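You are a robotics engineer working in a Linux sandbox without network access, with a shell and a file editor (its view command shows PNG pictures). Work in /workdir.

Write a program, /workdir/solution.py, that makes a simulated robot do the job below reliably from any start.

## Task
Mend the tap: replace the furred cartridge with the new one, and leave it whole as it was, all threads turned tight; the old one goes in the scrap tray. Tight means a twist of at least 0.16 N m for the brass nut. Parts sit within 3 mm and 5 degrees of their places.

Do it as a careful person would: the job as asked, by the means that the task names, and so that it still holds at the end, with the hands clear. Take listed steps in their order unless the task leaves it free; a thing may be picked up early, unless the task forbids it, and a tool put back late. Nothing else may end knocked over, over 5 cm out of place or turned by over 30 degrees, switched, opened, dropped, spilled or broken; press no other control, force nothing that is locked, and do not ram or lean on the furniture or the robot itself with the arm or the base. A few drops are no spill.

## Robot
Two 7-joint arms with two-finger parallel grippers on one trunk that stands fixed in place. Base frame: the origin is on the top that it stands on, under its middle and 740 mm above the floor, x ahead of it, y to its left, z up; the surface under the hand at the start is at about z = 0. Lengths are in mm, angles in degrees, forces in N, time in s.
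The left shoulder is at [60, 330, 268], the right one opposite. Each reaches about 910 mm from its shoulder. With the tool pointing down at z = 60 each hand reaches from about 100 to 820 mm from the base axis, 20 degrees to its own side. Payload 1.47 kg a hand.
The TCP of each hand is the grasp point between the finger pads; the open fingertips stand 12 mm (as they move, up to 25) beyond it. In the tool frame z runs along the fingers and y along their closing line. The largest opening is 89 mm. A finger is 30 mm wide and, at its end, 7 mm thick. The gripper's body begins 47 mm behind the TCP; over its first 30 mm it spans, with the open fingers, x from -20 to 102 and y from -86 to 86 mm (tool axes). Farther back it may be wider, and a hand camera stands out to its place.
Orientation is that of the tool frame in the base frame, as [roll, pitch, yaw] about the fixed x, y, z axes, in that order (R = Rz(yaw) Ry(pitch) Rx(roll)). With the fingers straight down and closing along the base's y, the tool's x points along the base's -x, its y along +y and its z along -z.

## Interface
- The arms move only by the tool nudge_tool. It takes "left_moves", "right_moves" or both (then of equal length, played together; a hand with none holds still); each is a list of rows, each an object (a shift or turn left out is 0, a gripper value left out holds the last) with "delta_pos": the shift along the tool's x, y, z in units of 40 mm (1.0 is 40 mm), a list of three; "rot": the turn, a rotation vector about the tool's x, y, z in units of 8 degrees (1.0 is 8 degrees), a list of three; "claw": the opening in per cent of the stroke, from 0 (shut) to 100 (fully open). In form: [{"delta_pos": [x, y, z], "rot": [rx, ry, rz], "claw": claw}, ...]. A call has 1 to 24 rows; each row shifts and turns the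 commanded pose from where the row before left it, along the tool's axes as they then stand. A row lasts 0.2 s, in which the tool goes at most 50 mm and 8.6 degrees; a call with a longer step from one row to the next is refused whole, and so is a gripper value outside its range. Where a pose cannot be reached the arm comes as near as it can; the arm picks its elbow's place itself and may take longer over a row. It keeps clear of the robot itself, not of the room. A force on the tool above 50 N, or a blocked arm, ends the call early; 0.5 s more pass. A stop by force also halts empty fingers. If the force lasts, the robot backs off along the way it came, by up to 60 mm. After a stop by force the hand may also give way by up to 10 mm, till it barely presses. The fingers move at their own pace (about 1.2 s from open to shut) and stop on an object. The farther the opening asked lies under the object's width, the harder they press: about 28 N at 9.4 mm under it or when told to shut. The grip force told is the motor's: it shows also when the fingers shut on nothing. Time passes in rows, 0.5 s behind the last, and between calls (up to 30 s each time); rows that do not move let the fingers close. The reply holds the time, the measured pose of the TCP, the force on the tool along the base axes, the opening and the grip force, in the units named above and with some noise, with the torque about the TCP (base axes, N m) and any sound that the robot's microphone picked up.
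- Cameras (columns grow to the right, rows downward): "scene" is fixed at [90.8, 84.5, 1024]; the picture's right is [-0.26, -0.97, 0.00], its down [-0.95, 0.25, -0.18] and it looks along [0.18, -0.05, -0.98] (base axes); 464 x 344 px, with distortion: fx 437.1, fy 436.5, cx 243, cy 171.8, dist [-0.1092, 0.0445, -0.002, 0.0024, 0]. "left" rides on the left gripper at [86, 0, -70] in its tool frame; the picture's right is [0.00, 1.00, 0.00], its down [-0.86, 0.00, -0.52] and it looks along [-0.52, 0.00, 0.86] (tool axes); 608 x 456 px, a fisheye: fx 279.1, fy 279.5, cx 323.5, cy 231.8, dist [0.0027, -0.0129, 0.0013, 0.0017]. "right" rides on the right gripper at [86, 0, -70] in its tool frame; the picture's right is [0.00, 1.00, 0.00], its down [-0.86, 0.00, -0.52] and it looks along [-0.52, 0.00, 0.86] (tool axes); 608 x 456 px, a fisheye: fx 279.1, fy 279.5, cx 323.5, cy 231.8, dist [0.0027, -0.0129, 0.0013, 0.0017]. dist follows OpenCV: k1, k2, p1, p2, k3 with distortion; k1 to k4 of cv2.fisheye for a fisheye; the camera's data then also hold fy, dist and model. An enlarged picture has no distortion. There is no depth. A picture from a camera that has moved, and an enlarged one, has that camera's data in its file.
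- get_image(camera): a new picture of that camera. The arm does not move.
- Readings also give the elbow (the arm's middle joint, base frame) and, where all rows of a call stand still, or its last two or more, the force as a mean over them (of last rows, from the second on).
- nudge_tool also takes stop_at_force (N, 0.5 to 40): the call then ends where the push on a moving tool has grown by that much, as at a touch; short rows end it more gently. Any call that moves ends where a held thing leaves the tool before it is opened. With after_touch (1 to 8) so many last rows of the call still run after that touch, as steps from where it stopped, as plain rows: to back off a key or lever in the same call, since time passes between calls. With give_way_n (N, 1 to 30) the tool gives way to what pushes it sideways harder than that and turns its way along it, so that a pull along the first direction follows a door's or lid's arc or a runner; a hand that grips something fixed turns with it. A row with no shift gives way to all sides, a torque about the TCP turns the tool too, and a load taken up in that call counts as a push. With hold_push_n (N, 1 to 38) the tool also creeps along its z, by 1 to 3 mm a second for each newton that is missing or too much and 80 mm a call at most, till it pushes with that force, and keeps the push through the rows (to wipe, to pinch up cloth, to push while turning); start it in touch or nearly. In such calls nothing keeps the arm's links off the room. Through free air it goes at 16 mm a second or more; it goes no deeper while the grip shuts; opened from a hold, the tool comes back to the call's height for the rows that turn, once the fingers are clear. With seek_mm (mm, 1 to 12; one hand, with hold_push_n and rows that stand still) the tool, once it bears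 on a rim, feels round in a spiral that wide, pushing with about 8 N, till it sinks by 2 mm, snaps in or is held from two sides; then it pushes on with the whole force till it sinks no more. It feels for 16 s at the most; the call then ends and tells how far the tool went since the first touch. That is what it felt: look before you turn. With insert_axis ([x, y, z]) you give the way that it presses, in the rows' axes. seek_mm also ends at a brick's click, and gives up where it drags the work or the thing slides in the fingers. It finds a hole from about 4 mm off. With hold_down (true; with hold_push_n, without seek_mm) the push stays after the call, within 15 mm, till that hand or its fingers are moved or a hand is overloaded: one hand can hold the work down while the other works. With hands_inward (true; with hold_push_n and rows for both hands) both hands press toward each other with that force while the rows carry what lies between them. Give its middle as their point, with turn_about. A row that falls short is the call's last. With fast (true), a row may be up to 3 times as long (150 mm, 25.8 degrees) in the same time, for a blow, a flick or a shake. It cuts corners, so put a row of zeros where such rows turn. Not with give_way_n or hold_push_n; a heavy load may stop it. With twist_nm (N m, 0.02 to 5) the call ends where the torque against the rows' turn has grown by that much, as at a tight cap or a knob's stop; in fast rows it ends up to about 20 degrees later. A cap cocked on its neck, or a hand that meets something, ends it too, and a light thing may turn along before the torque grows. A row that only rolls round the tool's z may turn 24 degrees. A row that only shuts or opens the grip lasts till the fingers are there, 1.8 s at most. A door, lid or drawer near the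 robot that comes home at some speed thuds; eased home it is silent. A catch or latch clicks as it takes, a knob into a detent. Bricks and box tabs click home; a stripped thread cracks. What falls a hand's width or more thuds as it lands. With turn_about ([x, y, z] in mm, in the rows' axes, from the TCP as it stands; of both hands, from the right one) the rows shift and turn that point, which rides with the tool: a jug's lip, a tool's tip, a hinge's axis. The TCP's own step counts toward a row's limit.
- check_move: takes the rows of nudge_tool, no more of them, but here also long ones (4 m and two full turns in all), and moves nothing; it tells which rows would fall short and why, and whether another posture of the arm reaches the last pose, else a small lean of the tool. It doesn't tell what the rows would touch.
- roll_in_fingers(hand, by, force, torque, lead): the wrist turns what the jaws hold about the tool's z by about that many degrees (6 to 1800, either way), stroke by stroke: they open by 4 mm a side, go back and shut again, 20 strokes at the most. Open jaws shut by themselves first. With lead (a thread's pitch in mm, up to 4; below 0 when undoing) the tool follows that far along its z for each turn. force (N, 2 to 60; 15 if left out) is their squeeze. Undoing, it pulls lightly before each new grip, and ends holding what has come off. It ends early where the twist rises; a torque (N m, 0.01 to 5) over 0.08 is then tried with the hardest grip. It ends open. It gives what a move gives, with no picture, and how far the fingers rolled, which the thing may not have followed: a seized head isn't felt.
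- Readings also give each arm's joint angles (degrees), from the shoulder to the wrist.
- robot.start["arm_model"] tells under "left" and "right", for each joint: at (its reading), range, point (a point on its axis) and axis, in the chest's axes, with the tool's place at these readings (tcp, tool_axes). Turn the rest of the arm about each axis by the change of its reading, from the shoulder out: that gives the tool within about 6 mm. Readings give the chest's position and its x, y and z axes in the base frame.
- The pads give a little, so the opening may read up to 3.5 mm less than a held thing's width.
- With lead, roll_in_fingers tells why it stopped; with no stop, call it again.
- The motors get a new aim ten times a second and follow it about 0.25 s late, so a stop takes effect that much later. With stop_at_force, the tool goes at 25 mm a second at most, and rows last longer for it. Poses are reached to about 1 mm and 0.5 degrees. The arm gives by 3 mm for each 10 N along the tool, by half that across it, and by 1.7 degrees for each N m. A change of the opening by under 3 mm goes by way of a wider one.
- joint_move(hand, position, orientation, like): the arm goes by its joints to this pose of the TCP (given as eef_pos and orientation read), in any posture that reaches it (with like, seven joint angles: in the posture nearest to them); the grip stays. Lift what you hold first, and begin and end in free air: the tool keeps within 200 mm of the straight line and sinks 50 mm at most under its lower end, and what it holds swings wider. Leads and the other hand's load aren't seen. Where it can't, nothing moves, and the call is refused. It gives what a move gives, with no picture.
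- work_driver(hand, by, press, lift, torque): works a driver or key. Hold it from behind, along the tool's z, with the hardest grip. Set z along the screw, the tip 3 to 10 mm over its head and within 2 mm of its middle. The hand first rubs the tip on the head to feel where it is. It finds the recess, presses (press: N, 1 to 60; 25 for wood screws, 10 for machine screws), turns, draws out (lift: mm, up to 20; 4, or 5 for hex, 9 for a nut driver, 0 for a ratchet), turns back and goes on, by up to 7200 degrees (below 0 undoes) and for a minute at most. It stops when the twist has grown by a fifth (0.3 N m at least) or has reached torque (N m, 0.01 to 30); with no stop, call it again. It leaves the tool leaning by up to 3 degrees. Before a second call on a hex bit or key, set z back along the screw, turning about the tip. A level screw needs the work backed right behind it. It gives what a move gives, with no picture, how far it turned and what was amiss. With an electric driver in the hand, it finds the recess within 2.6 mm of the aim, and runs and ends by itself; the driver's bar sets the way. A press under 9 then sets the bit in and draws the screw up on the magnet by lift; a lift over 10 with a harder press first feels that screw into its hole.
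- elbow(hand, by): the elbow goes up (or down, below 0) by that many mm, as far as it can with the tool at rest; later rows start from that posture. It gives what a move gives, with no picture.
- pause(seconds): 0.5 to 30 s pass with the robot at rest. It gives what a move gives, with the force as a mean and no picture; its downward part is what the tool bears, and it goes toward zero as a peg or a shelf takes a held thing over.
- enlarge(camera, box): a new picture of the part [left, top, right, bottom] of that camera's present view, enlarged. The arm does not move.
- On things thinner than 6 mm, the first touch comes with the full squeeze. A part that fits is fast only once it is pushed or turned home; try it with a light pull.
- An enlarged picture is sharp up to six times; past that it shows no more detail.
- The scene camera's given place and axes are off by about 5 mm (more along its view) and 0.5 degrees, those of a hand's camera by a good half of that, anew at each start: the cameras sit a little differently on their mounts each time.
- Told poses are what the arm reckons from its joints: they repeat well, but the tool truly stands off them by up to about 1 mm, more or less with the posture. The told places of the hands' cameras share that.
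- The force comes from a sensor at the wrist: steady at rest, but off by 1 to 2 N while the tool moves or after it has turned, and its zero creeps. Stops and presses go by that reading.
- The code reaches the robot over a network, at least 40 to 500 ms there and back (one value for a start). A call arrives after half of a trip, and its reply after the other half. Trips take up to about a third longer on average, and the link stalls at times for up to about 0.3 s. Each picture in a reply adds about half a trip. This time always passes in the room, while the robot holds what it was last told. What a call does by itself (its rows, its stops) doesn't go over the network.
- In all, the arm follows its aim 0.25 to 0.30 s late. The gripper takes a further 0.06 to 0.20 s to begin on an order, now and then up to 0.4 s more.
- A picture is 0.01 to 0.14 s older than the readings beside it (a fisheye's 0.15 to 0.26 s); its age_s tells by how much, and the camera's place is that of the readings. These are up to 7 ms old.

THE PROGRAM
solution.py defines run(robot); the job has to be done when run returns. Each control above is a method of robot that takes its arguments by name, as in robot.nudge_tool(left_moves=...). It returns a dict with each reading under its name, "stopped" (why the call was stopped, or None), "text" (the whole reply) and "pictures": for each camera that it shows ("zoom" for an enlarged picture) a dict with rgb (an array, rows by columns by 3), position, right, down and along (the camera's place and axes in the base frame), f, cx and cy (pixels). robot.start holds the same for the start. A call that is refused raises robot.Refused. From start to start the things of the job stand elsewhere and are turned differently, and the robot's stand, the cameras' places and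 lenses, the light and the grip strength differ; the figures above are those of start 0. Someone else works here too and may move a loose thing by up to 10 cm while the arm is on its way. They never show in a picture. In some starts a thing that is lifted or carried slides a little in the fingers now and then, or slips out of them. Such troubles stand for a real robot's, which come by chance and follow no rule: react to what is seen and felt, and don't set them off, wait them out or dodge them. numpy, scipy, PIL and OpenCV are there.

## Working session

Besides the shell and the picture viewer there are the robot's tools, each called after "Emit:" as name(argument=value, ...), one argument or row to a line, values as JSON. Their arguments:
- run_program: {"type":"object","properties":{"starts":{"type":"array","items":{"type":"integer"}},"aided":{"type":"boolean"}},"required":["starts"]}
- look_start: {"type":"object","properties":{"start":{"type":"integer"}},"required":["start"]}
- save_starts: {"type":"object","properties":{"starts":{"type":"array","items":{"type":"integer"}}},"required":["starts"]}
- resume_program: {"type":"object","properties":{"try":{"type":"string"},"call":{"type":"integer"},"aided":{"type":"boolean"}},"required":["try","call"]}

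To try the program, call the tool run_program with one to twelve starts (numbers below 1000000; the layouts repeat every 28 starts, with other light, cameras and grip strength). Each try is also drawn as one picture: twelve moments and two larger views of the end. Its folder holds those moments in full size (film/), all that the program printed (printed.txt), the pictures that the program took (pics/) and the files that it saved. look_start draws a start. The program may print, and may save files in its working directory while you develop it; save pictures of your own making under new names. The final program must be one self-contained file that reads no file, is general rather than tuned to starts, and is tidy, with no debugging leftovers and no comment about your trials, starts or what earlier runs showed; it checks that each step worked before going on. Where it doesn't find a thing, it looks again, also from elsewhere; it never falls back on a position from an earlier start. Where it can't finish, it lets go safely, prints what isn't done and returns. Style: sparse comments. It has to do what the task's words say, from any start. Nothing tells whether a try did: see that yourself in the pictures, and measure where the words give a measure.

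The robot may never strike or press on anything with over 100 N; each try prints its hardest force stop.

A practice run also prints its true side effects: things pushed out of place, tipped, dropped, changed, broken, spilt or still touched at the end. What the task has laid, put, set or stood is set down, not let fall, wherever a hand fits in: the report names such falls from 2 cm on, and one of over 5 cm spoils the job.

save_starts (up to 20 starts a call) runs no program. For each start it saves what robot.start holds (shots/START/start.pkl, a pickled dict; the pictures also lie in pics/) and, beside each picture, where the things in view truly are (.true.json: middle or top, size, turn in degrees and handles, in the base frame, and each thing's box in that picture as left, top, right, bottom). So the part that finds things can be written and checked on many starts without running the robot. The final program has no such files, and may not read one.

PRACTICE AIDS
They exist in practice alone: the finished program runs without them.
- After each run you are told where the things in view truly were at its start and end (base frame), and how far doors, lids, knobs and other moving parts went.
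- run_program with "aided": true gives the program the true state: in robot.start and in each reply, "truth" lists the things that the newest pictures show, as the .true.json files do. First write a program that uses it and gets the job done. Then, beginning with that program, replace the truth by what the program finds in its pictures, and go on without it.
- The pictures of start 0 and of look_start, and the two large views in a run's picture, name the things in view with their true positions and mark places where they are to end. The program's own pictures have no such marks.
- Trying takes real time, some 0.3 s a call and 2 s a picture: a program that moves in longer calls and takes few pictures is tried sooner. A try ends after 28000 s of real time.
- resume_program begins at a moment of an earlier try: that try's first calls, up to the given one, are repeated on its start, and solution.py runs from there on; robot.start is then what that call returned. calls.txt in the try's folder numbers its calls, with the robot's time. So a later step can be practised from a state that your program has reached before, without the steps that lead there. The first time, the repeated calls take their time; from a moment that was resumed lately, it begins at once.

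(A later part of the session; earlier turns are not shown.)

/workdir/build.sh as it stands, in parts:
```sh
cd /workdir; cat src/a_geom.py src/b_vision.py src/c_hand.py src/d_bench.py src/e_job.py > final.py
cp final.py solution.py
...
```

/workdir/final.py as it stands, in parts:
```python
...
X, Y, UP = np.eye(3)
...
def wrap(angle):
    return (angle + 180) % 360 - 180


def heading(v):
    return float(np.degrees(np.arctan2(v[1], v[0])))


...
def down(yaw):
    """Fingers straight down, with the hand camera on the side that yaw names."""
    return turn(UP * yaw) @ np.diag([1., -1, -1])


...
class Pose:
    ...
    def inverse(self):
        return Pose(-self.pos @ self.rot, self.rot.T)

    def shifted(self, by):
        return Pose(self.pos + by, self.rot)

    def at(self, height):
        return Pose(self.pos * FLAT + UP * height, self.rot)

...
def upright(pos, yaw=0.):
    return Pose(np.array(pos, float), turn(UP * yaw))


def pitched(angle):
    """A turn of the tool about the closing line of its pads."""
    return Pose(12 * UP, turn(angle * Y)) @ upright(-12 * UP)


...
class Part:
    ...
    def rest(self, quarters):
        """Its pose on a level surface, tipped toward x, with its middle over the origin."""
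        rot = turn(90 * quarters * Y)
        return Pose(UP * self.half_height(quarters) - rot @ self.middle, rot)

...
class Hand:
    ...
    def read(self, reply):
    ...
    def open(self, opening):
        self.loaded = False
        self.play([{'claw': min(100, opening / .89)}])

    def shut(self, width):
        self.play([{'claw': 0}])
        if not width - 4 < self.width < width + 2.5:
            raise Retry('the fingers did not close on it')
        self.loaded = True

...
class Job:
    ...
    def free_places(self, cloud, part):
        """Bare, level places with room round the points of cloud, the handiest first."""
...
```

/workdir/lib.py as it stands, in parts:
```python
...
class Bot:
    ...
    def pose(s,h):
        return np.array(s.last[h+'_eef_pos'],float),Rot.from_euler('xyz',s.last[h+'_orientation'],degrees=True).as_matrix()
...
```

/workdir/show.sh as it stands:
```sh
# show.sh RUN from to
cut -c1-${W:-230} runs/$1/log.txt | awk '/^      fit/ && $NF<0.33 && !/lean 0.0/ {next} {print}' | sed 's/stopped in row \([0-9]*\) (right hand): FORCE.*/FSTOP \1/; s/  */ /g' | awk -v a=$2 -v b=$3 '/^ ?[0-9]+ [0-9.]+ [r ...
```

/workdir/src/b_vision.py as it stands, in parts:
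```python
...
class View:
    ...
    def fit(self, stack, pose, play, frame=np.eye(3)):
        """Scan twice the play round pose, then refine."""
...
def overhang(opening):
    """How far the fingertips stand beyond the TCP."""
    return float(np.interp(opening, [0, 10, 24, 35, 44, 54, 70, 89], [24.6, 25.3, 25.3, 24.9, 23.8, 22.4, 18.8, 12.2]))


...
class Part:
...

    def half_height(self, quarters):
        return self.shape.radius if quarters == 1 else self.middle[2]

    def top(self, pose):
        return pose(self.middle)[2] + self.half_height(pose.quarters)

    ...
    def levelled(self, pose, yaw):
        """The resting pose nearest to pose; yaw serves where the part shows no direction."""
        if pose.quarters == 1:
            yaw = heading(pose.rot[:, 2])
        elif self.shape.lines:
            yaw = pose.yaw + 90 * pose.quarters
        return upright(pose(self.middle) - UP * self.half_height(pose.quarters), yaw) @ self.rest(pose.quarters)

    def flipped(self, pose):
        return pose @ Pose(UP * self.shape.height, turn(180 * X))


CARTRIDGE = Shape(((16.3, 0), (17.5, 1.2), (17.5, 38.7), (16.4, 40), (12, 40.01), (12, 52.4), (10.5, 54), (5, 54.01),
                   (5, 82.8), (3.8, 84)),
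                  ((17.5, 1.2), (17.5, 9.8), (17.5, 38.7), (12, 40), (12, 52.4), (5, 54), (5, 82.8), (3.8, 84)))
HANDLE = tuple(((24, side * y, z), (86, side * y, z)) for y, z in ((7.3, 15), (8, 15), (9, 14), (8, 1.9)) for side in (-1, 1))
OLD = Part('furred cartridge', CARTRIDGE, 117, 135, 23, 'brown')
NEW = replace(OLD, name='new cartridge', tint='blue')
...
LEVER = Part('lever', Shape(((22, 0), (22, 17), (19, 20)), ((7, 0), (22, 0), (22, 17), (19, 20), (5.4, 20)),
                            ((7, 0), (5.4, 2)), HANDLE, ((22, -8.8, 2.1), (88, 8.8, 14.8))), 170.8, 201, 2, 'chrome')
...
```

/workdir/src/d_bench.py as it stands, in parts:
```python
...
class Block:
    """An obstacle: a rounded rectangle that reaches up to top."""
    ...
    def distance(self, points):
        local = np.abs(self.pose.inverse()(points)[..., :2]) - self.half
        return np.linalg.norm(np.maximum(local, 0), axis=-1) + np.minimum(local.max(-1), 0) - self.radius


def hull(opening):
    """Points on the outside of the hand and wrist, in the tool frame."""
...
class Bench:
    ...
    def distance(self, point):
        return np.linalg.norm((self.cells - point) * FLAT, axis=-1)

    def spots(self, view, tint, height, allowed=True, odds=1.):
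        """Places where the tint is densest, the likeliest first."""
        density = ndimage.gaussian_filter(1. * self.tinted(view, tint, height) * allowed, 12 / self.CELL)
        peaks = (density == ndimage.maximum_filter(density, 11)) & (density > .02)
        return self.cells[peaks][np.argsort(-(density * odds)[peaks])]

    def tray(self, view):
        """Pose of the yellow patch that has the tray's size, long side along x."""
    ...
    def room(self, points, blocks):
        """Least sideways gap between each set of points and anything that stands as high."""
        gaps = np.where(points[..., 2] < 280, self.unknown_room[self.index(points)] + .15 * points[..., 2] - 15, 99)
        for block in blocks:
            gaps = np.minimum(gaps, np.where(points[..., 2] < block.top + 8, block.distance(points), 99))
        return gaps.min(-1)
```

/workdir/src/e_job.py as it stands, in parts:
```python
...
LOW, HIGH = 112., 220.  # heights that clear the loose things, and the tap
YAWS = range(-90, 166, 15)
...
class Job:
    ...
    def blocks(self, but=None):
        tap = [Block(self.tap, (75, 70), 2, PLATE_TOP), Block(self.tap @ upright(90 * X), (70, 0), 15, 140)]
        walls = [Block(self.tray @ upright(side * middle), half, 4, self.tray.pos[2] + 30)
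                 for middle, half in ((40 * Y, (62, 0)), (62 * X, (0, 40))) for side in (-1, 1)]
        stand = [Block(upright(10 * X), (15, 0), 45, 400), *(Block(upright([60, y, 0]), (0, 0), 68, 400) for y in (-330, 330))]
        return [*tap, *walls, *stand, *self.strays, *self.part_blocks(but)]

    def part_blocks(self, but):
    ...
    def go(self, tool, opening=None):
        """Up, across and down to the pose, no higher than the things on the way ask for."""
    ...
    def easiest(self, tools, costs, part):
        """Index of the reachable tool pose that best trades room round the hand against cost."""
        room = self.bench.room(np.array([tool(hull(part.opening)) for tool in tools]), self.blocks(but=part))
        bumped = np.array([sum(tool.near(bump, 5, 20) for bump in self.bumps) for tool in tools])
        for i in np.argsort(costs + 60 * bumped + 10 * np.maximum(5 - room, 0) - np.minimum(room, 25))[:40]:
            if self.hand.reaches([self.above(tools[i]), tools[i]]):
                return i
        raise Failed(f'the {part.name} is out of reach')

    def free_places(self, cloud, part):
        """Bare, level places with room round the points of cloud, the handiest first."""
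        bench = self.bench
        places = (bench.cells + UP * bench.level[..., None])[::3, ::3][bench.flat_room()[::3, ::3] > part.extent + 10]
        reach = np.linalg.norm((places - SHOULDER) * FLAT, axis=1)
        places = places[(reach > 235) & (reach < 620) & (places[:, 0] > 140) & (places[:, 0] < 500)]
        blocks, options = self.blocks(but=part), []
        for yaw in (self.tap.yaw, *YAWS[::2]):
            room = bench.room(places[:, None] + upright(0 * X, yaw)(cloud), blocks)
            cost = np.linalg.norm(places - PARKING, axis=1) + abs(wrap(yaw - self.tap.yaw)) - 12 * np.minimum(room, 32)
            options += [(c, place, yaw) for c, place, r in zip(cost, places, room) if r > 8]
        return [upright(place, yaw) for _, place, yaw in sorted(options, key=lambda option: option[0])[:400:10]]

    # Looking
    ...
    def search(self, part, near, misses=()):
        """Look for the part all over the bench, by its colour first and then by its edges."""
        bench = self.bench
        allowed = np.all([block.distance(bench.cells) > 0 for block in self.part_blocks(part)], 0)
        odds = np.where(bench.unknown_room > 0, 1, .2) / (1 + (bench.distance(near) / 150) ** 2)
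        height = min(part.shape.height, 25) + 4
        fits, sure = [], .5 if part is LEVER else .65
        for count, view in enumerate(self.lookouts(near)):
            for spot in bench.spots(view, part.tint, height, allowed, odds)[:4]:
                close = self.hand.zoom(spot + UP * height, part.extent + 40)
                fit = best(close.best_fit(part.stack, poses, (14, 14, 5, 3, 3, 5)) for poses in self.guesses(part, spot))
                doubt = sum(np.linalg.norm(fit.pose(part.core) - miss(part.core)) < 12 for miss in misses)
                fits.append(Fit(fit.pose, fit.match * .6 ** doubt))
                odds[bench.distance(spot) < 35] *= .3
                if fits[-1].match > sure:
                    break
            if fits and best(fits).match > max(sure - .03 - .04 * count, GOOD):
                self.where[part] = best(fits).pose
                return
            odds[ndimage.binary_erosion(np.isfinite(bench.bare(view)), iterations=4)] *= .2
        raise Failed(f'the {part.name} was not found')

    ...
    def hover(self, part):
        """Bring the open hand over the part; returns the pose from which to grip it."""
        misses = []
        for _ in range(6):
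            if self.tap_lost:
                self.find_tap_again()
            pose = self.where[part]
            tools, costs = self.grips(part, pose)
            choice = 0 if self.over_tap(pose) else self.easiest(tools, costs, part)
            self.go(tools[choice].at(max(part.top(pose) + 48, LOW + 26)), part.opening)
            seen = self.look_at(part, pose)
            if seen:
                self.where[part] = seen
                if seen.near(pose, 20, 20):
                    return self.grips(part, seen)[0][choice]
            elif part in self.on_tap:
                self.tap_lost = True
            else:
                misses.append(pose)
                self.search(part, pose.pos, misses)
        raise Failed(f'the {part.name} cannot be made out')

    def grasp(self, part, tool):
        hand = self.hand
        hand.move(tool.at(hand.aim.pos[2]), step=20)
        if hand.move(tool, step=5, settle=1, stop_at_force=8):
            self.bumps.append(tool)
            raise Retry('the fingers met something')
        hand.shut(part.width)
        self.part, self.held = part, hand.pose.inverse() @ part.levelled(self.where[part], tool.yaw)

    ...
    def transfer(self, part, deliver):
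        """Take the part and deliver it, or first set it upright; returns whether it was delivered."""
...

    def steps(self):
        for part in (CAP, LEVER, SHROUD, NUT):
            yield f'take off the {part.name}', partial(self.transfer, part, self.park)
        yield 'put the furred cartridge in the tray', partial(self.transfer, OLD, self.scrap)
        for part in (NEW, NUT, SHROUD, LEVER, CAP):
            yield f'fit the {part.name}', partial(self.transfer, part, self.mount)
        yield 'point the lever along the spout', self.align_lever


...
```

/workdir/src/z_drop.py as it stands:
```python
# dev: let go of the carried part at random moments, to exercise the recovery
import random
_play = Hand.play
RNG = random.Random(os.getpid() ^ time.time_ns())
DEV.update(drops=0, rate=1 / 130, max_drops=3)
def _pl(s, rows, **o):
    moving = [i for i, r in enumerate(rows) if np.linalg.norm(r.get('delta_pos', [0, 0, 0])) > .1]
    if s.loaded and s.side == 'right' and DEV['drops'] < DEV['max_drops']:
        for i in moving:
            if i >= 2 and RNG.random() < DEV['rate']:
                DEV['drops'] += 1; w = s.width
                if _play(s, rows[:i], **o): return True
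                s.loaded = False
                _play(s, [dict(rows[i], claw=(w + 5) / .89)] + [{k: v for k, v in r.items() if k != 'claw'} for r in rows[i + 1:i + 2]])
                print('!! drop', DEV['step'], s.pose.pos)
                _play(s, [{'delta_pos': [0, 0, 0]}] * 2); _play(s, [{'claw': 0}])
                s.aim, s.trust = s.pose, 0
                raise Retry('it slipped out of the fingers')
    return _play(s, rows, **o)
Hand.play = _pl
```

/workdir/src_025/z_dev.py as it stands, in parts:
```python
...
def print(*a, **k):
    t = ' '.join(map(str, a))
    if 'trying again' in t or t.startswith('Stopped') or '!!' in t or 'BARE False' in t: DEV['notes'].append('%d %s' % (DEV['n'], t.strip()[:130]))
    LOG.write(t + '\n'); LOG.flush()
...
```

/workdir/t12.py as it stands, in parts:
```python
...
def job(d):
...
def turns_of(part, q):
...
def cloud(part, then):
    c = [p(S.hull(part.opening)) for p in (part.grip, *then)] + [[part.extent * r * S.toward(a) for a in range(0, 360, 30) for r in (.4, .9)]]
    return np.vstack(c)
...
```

View /workdir/v/a.png

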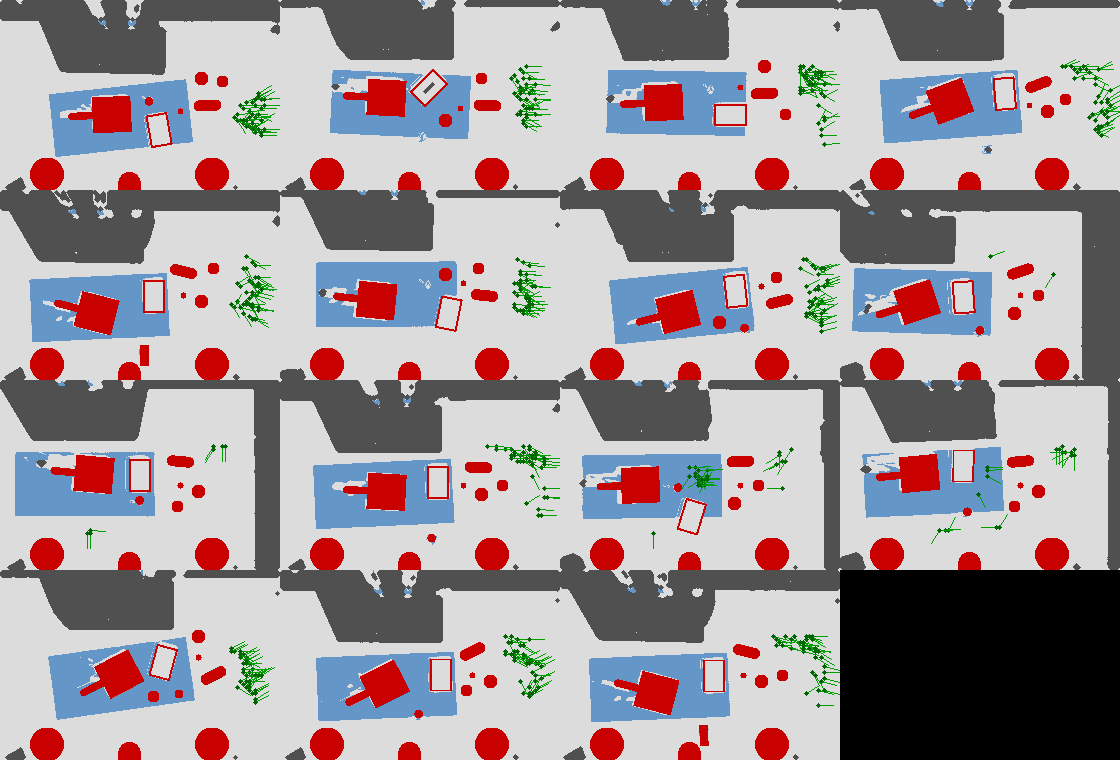

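```bash
cd /workdir; python3 - <<'EOF'
def sub(path, old, new):
    s = open(path).read()
    assert s.count(old) == 1, (path, old, s.count(old))
    open(path, 'w').write(s.replace(old, new))
V, J = 'src/b_vision.py', 'src/e_job.py'
sub(V, '''    def half_height(self, quarters):''', '''    def span(self, pose, tool):
        """Its width along the closing line of the fingers."""
        return self.shape.height if abs(tool.rot[:, 1] @ pose.rot[:, 2]) > .7 else self.width

    def half_height(self, quarters):''')
sub(J, """        walls = [Block(self.tray @ upright(side * middle), half, 4, self.tray.pos[2] + 30)
                 for middle, half in ((40 * Y, (62, 0)), (62 * X, (0, 40))) for side in (-1, 1)]
""", "")
sub(J, """        return [*tap, *walls, *stand, *self.strays, *self.part_blocks(but)]
""", """        return [*tap, *stand, *self.tray_walls(), *self.strays, *self.part_blocks(but)]

    def tray_walls(self):
        return [Block(self.tray @ upright(side * middle), half, 4, self.tray.pos[2] + 30)
                for middle, half in ((40 * Y, (62, 0)), (62 * X, (0, 40))) for side in (-1, 1)]
""")
sub(J, """        room = self.bench.room(np.array([tool(hull(part.opening)) for tool in tools]), self.blocks(but=part))
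""", """        hulls = np.array([tool(hull(part.span(self.where[part], tool) + 16)) for tool in tools])
        room = self.bench.room(hulls, self.blocks(but=part))
""")
sub(J, "(places[:, 0] > 140) & (places[:, 0] < 500)]", "(places[:, 0] > 140) & (places[:, 0] < 570)]")
sub(J, """        return [upright(place, yaw) for _, place, yaw in sorted(options, key=lambda option: option[0])[:400:10]]
""", """        options = sorted(options, key=lambda option: option[0])[:400]
        return [upright(place, yaw) for _, place, yaw in options[::len(options) // 41 + 1]]
""")
sub(J, """            for spot in bench.spots(view, part.tint, height, allowed, odds)[:4]:
""", """            self.tray = bench.tray(view) or self.tray
            for spot in bench.spots(view, part.tint, height, allowed, odds)[:4]:
""")
sub(J, """                doubt = sum(np.linalg.norm(fit.pose(part.core) - miss(part.core)) < 12 for miss in misses)
""", """                core = fit.pose(part.core)
                doubt = sum(np.linalg.norm(core - miss(part.core)) < 12 for miss in misses)
                doubt += any(wall.distance(core) < part.shape.radius / 3 for wall in self.tray_walls()) / 2
""")
sub(J, """        if pose.quarters == 1:
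            along = heading(pose.rot[:, 2])
            tcp = pose(part.core) + UP * (overhang(part.width) - min(part.shape.radius - 2.5, 14))
            tools = [Pose(tcp, down(along + yaw)) for yaw in (0, 180)]
        else:
            foot = part.flipped(pose) if pose.quarters else pose
            yaws = (pose.yaw, pose.yaw + 180)[pose.quarters // 2:] if part is LEVER else (foot.yaw, self.tap.yaw, *YAWS)
            tools = [upright(foot.pos, yaw) @ part.grip for yaw in yaws]
        ways = [(upright(0 * X), 0), (upright(8 * X), 18), (upright(-8 * X), 22), (pitched(-20).shifted(-5 * UP), 26)]
        costs = [extra + abs(wrap(tool.yaw - tools[0].yaw)) / 20 for _, extra in ways for tool in tools]
        return [tool @ way for way, _ in ways for tool in tools], np.array(costs)
""", """        if pose.quarters == 1:
            along, radius = heading(pose.rot[:, 2]), part.shape.radius
            tcp = pose(part.core) + UP * (overhang(part.width) - min(radius - 2.5, 14))
            grips = [(Pose(tcp, down(along + yaw)), yaw / 20) for yaw in (0, 180)]
            if part.shape is not CARTRIDGE:
                by_ends = pose(part.middle) + UP * (overhang(part.shape.height) + radius - 20)
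                grips += [(Pose(by_ends, down(along + yaw)), 35) for yaw in (90, -90)]
        else:
            foot = part.flipped(pose) if pose.quarters else pose
            yaws = (pose.yaw, pose.yaw + 180)[pose.quarters // 2:] if part is LEVER else (foot.yaw, self.tap.yaw, *YAWS)
            grips = [(upright(foot.pos, yaw) @ part.grip, abs(wrap(yaw - yaws[0])) / 20) for yaw in yaws]
        ways = [(upright(0 * X), 0), (upright(8 * X), 18), (upright(-8 * X), 22), (pitched(-20).shifted(-5 * UP), 26)]
        return ([tool @ way for way, _ in ways for tool, _ in grips],
                np.array([cost + extra for _, extra in ways for _, cost in grips]))
""")
sub(J, """            self.go(tools[choice].at(max(part.top(pose) + 48, LOW + 26)), part.opening)
""", """            self.go(tools[choice].at(max(part.top(pose) + 48, LOW + 26)), part.span(pose, tools[choice]) + 16)
""")
sub(J, "        hand.shut(part.width)\n", "        hand.shut(part.span(self.where[part], tool))\n")
sub(J, """    def steps(self):
""", """    def steps(self):
        yield 'stand the new cartridge up', lambda: not self.where[NEW].quarters or self.transfer(NEW, self.park)
""")
EOF
sh build.sh; python3 t12.py | cut -c1-100; sh build.sh z_dev.py z_drop.py; rm -f log.txt
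```

```text
1293 solution.py
Still running in the background as job /tmp/bash_jobs.1000/fd664a5816d4 (pid 7037).
```

```bash
cd /workdir; W=200 sh show.sh 027_start68 97 130 | grep -v '^ fit'
```

```text
 97 219.9 r [ 333.5 -344.9 24.9] e [0. 0. 0.] yaw 86.8 lean 0.1 F [-0.1 0. 0. ] M [ 0. -0.02 0. ] w 60.5 J7 -37 
!! for real
 99 225.7 r [ 333.3 -345.1 137.1] e [-0.4 -0.17 -0.9 ] yaw -77.1 lean 0.2 F [-0.2 0.3 -0.2] M [-0.04 -0.03 -0.01] w 60.5 J7 98 
100 227.8 r [ 333.5 -345.1 137.4] e [-0.2 -0.17 -0.6 ] yaw -92.8 lean 0.2 F [0.1 0.1 0.1] M [-0.01 0.02 0. ] w 60.5 J7 111 
 SEEN lever [ 335.66 -311.86 9.29] yaw 86.4 lean 179.8 true [335.0, -311.0, 10.0] yaw -93.0 tilt 180 @228
## take lever cpu 24
102 229.9 r [ 333.6 -345.1 137.5] e [ 0.05 -0.43 0.1 ] yaw -93.5 lean 0.3 F [ 0.3 -0.2 0.1] M [0.02 0.04 0. ] w 60.5 J7 112 
103 235.4 r [ 333.6 -344.9 24.9] e [ 0.05 -0.23 0.21] yaw -93.5 lean 0.3 F [-0.2 0.1 -0.4] M [-0.01 -0.02 0. ] w 60.5 J7 108 
104 237.4 r [ 333.5 -344.9 24.9] e [-0.06 -0.15 0.14] yaw -93.5 lean 0.4 F [-0.3 -0.2 0.2] M [ 0.01 -0.02 0.01] w 44.1 J7 108 
## turn_over lever cpu 24
105 241.7 r [370.5 -39.9 369.9] e [ 0.5 0.1 -0.1] yaw -90.2 lean 0.3 F [-0.4 0.1 -1.2] M [-0.02 -0.06 0. ] w 44.1 J7 134 
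 HELD lever True [-0.19 0.2 5.4 ] [ 0.06 179.98 0.33] true [371.0, -6.0, 355.0] yaw -90.0 tilt 180 @242
107 250.3 l [370.6 104.9 356.2] e [ 110.7 -455.4 -43.7] yaw 155.8 lean 89.9 F [ 0.1 0. -0.1] M [-0.03 0. -0.01] w 49.9 J7 51 
108 254.2 l [370.5 33.7 355.7] e [ 0.04 -0.61 -0.32] yaw 148.3 lean 89.9 F [0. 0.1 0.1] M [ 0.02 0. -0.01] w 49.9 J7 50 
109 255.9 l [370.4 33.8 355.5] e [-0.08 -0.21 -0.36] yaw -26.5 lean 90.0 F [-0.1 -0.1 0.4] M [-0.01 0.02 -0.06] w 17.9 J7 50 
110 257.2 r [370.6 -39.9 369.8] e [ 0.48 0.08 -0.18] yaw -90.2 lean 0.3 F [-0.2 -0.1 -0.3] M [ 0.02 -0.03 0. ] w 60.5 J7 135 
111 258.9 r [370.6 -39.5 419.5] e [ 0.48 0.48 -0.48] yaw -90.2 lean 0.3 F [-0.2 0. -0.5] M [-0.01 -0.02 0. ] w 60.5 J7 134 
112 262.6 l [370.4 34. 355.4] e [-0.08 -0.01 -0.46] yaw -167.8 lean 89.9 F [0.8 0.1 0.1] M [ 0.11 0.01 -0.12] w 17.9 J7 -129 
 SEEN lever [370.58 -6.38 355.14] yaw 90.3 lean 0.0 true [371.0, -6.0, 355.0] yaw -90.0 tilt 0 @263
114 264.3 r [370.6 -39.6 419.5] e [-0.18 -0.18 -0.36] yaw -90.2 lean 0.3 F [-0.2 -0.1 -0.3] M [ 0.02 -0.03 0. ] w 60.5 J7 134 
115 267.1 r [370.9 -39.6 370.9] e [ 0.12 -0.18 -0.13] yaw -90.2 lean 0.4 F [ 0. -0.3 -0.1] M [0.05 0. 0.01] w 60.5 J7 135 
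116 269.2 r [370.6 -39.5 370.9] e [-0.21 -0.04 -0.1 ] yaw -90.0 lean 0.3 F [-0.3 -0.5 -0.1] M [0.07 0.05 0.02] w 44.1 J7 134 
117 270.7 l [370.5 33.9 356.1] e [ 0.02 -0.11 0.24] yaw -163.2 lean 90.0 F [ 0.5 -0.1 0.1] M [ 0.04 0.01 -0.08] w 49.9 J7 -129 
118 273.0 l [370.9 103.6 355.8] e [ 0.2 -0.42 -0.14] yaw -160.7 lean 90.0 F [0.6 0.1 0.1] M [ 0.06 0.02 -0.09] w 49.9 J7 -129 
119 276.5 l [260.1 560.3 400.2] e [-110.67 456.42 44.31] yaw 180.0 lean 0.2 F [ 0.1 -0.1 -0.1] M [0.03 0.01 0. ] w 49.9 J7 -165 
## park lever cpu 28
121 281.4 r [ 225. -339.1 245.2] e [ 1.54 -0.14 -0.56] yaw -93.2 lean 0.4 F [0. 0.2 0. ] M [-0.04 0.01 0. ] w 44.1 J7 122 
 BARE True (array([ 336., -312., 0.]), 61.90169943749474)
123 284.6 r [ 335.3 -345.6 137.5] e [ 1.11 -0.53 -0.26] yaw -93.1 lean 0.4 F [0.2 0.1 0. ] M [-0.03 0.04 0.01] w 44.1 J7 121 
 HELD lever True [-0.24 0.22 26. ] [ -0.34 0.33 179.78] true [337.0, -311.0, 122.0] yaw -93.0 tilt 0 @285
125 290.0 r [ 335.7 -345.2 37.6] e [ 1.25 -0.09 -0.4 ] yaw -93.1 lean 0.4 F [-0.3 -0.3 -0.2] M [ 0.03 -0.04 0. ] w 44.1 J7 123 
126 292.6 r [ 335.8 -345.2 25.6] e [ 1.35 -0.09 13.6 ] yaw -93.1 lean 0.4 F [0. 0.1 0.2] M [0.02 0. 0.01] w 44.1 J7 123 FSTOP 10
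127 293.9 r [ 335.8 -345.2 25.6] e [0. 0. 0.] yaw -93.1 lean 0.4 F [0.1 0. 0.2] M [0. 0.02 0. ] w 60.5 J7 123 
129 299.6 r [ 335.9 -345.6 137.4] e [ 0.27 -0.47 -0.6 ] yaw 71.8 lean 0.4 F [-0.1 -0.3 0.4] M [ 0.05 -0.01 -0.02] w 60.5 J7 -25 
130 301.6 r [ 336.1 -345.9 138.1] e [ 0.47 -0.77 0.1 ] yaw 87.3 lean 0.4 F [-0.4 -0.4 0.4] M [ 0.05 -0.06 0. ] w 60.5 J7 -39 
 SEEN lever [ 337.63 -312.19 9.77] yaw 87.3 lean 0.0 true [337.0, -311.0, 10.0] yaw -93.0 tilt 0 @302
## take lever cpu 30
```

```bash
cd /workdir; kill -- -$(cat /tmp/bash_jobs.1000/fd664a5816d4/pid); cat /tmp/bash_jobs.1000/fd664a5816d4/stdout; python3 - <<'EOF'
def sub(path, old, new):
    s = open(path).read()
    assert s.count(old) == 1, (path, old, s.count(old))
    open(path, 'w').write(s.replace(old, new))
B = 'src/d_bench.py'
sub(B, """        local = np.abs(self.pose.inverse()(points)[..., :2]) - self.half
        return np.linalg.norm(np.maximum(local, 0), axis=-1) + np.minimum(local.max(-1), 0) - self.radius
""", """        x, y = (np.abs(points @ axis - self.pose.pos @ axis) - half for axis, half in zip(self.pose.rot.T, self.half))
        return np.sqrt(np.maximum(x, 0) ** 2 + np.maximum(y, 0) ** 2) + np.minimum(np.maximum(x, y), 0) - self.radius
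""")
sub(B, """            gaps = np.minimum(gaps, np.where(points[..., 2] < block.top + 8, block.distance(points), 99))
""", """            low = (points[..., 2] < block.top + 8) & (gaps > -20)
            gaps[low] = np.minimum(gaps[low], block.distance(points[low]))
""")
sub(B, " & (gaps > -20)", "")
EOF
sh build.sh; python3 - <<'EOF'
from t12 import *
import time
for d in ('runs/025_start59', 'runs/021_start66'):
    j = job(d)
    for part in (S.CAP, S.LEVER, S.SHROUD, S.NUT):
        t = time.process_time(); j.where[part] = j.free_places(cloud(part, []), part)[0] @ part.rest(0)
    print(time.process_time() - t)
    for p, q in ((S.NEW, 1), (S.NUT, 2), (S.CAP, 2)):
        t = time.process_time(); f = j.free_places(cloud(p, turns_of(p, q)), p); print(p.name, len(f), time.process_time() - t, [(*a.pos[:2].astype(int).tolist(), round(a.yaw)) for a in f[:8]])
EOF
```

```text
1293 solution.py
runs/027_start69 [('new', 1, 40), ('nut', 2, 40), ('shr', 2, 40), ('cap', 2, 40)] [[312.0, -204.0], 
runs/027_start68 [('new', 1, 40), ('nut', 2, 40), ('shr', 2, 40), ('cap', 2, 40)] [[324.0, -204.0], 
runs/027_start62 [('new', 1, 40), ('nut', 2, 40), ('shr', 2, 40), ('cap', 2, 40)] [[408.0, -204.0], 
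runs/027_start60 [('new', 1, 40), ('nut', 2, 40), ('shr', 2, 40), ('cap', 2, 40)] [[336.0, -240.0], 
runs/027_start57 [('new', 1, 40), ('nut', 2, 40), ('shr', 2, 40), ('cap', 2, 40)] [[336.0, -216.0], 
runs/027_start56 [('new', 1, 40), ('nut', 2, 40), ('shr', 2, 40), ('cap', 2, 40)] [[384.0, -216.0], 
runs/025_start67 [('new', 1, 40), ('nut', 2, 40), ('shr', 2, 40), ('cap', 2, 40)] [[372.0, -288.0], 
runs/025_start59 [('new', 1, 38), ('nut', 2, 25), ('shr', 2, 35), ('cap', 2, 23)] [[336.0, -204.0], 
runs/021_start66 [('new', 1, 38), ('nut', 2, 34), ('shr', 2, 38), ('cap', 2, 32)] [[336.0, -204.0], 
runs/021_start65 [('new', 1, 40), ('nut', 2, 40), ('shr', 2, 40), ('cap', 2, 40)] [[336.0, -216.0], 
runs/021_start64 [('new', 1, 40), ('nut', 2, 41), ('shr', 2, 39), ('cap', 2, 40)] [[336.0, -204.0], 
runs/021_start61 [('new', 1, 40), ('nut', 2, 39), ('shr', 2, 40), ('cap', 2, 39)] [[336.0, -204.0], 
runs/021_start58 [('new', 1, 40), ('nut', 2, 40), ('shr', 2, 40), ('cap', 2, 40)] [[408.0, -276.0], 
runs/020_start35 [('new', 1, 40), ('nut', 2, 40), ('shr', 2, 40), ('cap', 2, 40)] [[336.0, -252.0], 
runs/020_start29 [('new', 1, 40), ('nut', 2, 40), ('shr', 2, 40), ('cap', 2, 40)] [[336.0, -216.0], 
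1390 solution.py
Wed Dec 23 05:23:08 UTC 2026
1294 solution.py
0.26852663100000007
new cartridge 38 2.1475808570000003 [(516, -84, 90), (504, -84, 90), (540, -96, 90), (516, -60, 0), (528, -60, 0), (504, -72, 90), (492, -84, 30), (528, -72, 90)]
nut 25 5.235747757 [(504, -84, 30), (504, -96, 30), (396, -324, -30), (492, -84, 30), (504, -72, 30), (516, -132, 30), (396, -312, -30), (552, -108, 60)]
cap 23 6.637015236 [(408, -48, 120), (396, -60, 120), (504, -84, 30), (384, -60, 120), (408, -36, 120), (504, -96, 30), (504, -72, 30), (516, -72, 30)]
0.2965461309999995
new cartridge 38 1.6904025109999985 [(564, -228, 30), (516, -336, 0), (492, -360, 0), (528, -360, 0), (552, -348, 0), (564, -348, 0), (540, -276, 30), (492, -348, 0)]
nut 34 5.570699081999997 [(240, -168, 0), (540, -360, 0), (252, -168, 0), (492, -372, 0), (564, -324, -60), (288, -168, 0), (564, -360, 0), (516, -360, 0)]
cap 32 7.436989992000001 [(528, -372, 0), (552, -360, 0), (552, -336, 0), (564, -312, -60), (540, -348, 0), (564, -300, -60), (564, -324, 0), (480, -384, 0)]bash: kill: (-7037) - No such process
```

```bash
cd /workdir; sh build.sh z_dev.py z_drop.py; rm -f log.txt; cp -r src src_028
```

```text
1391 solution.py
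```

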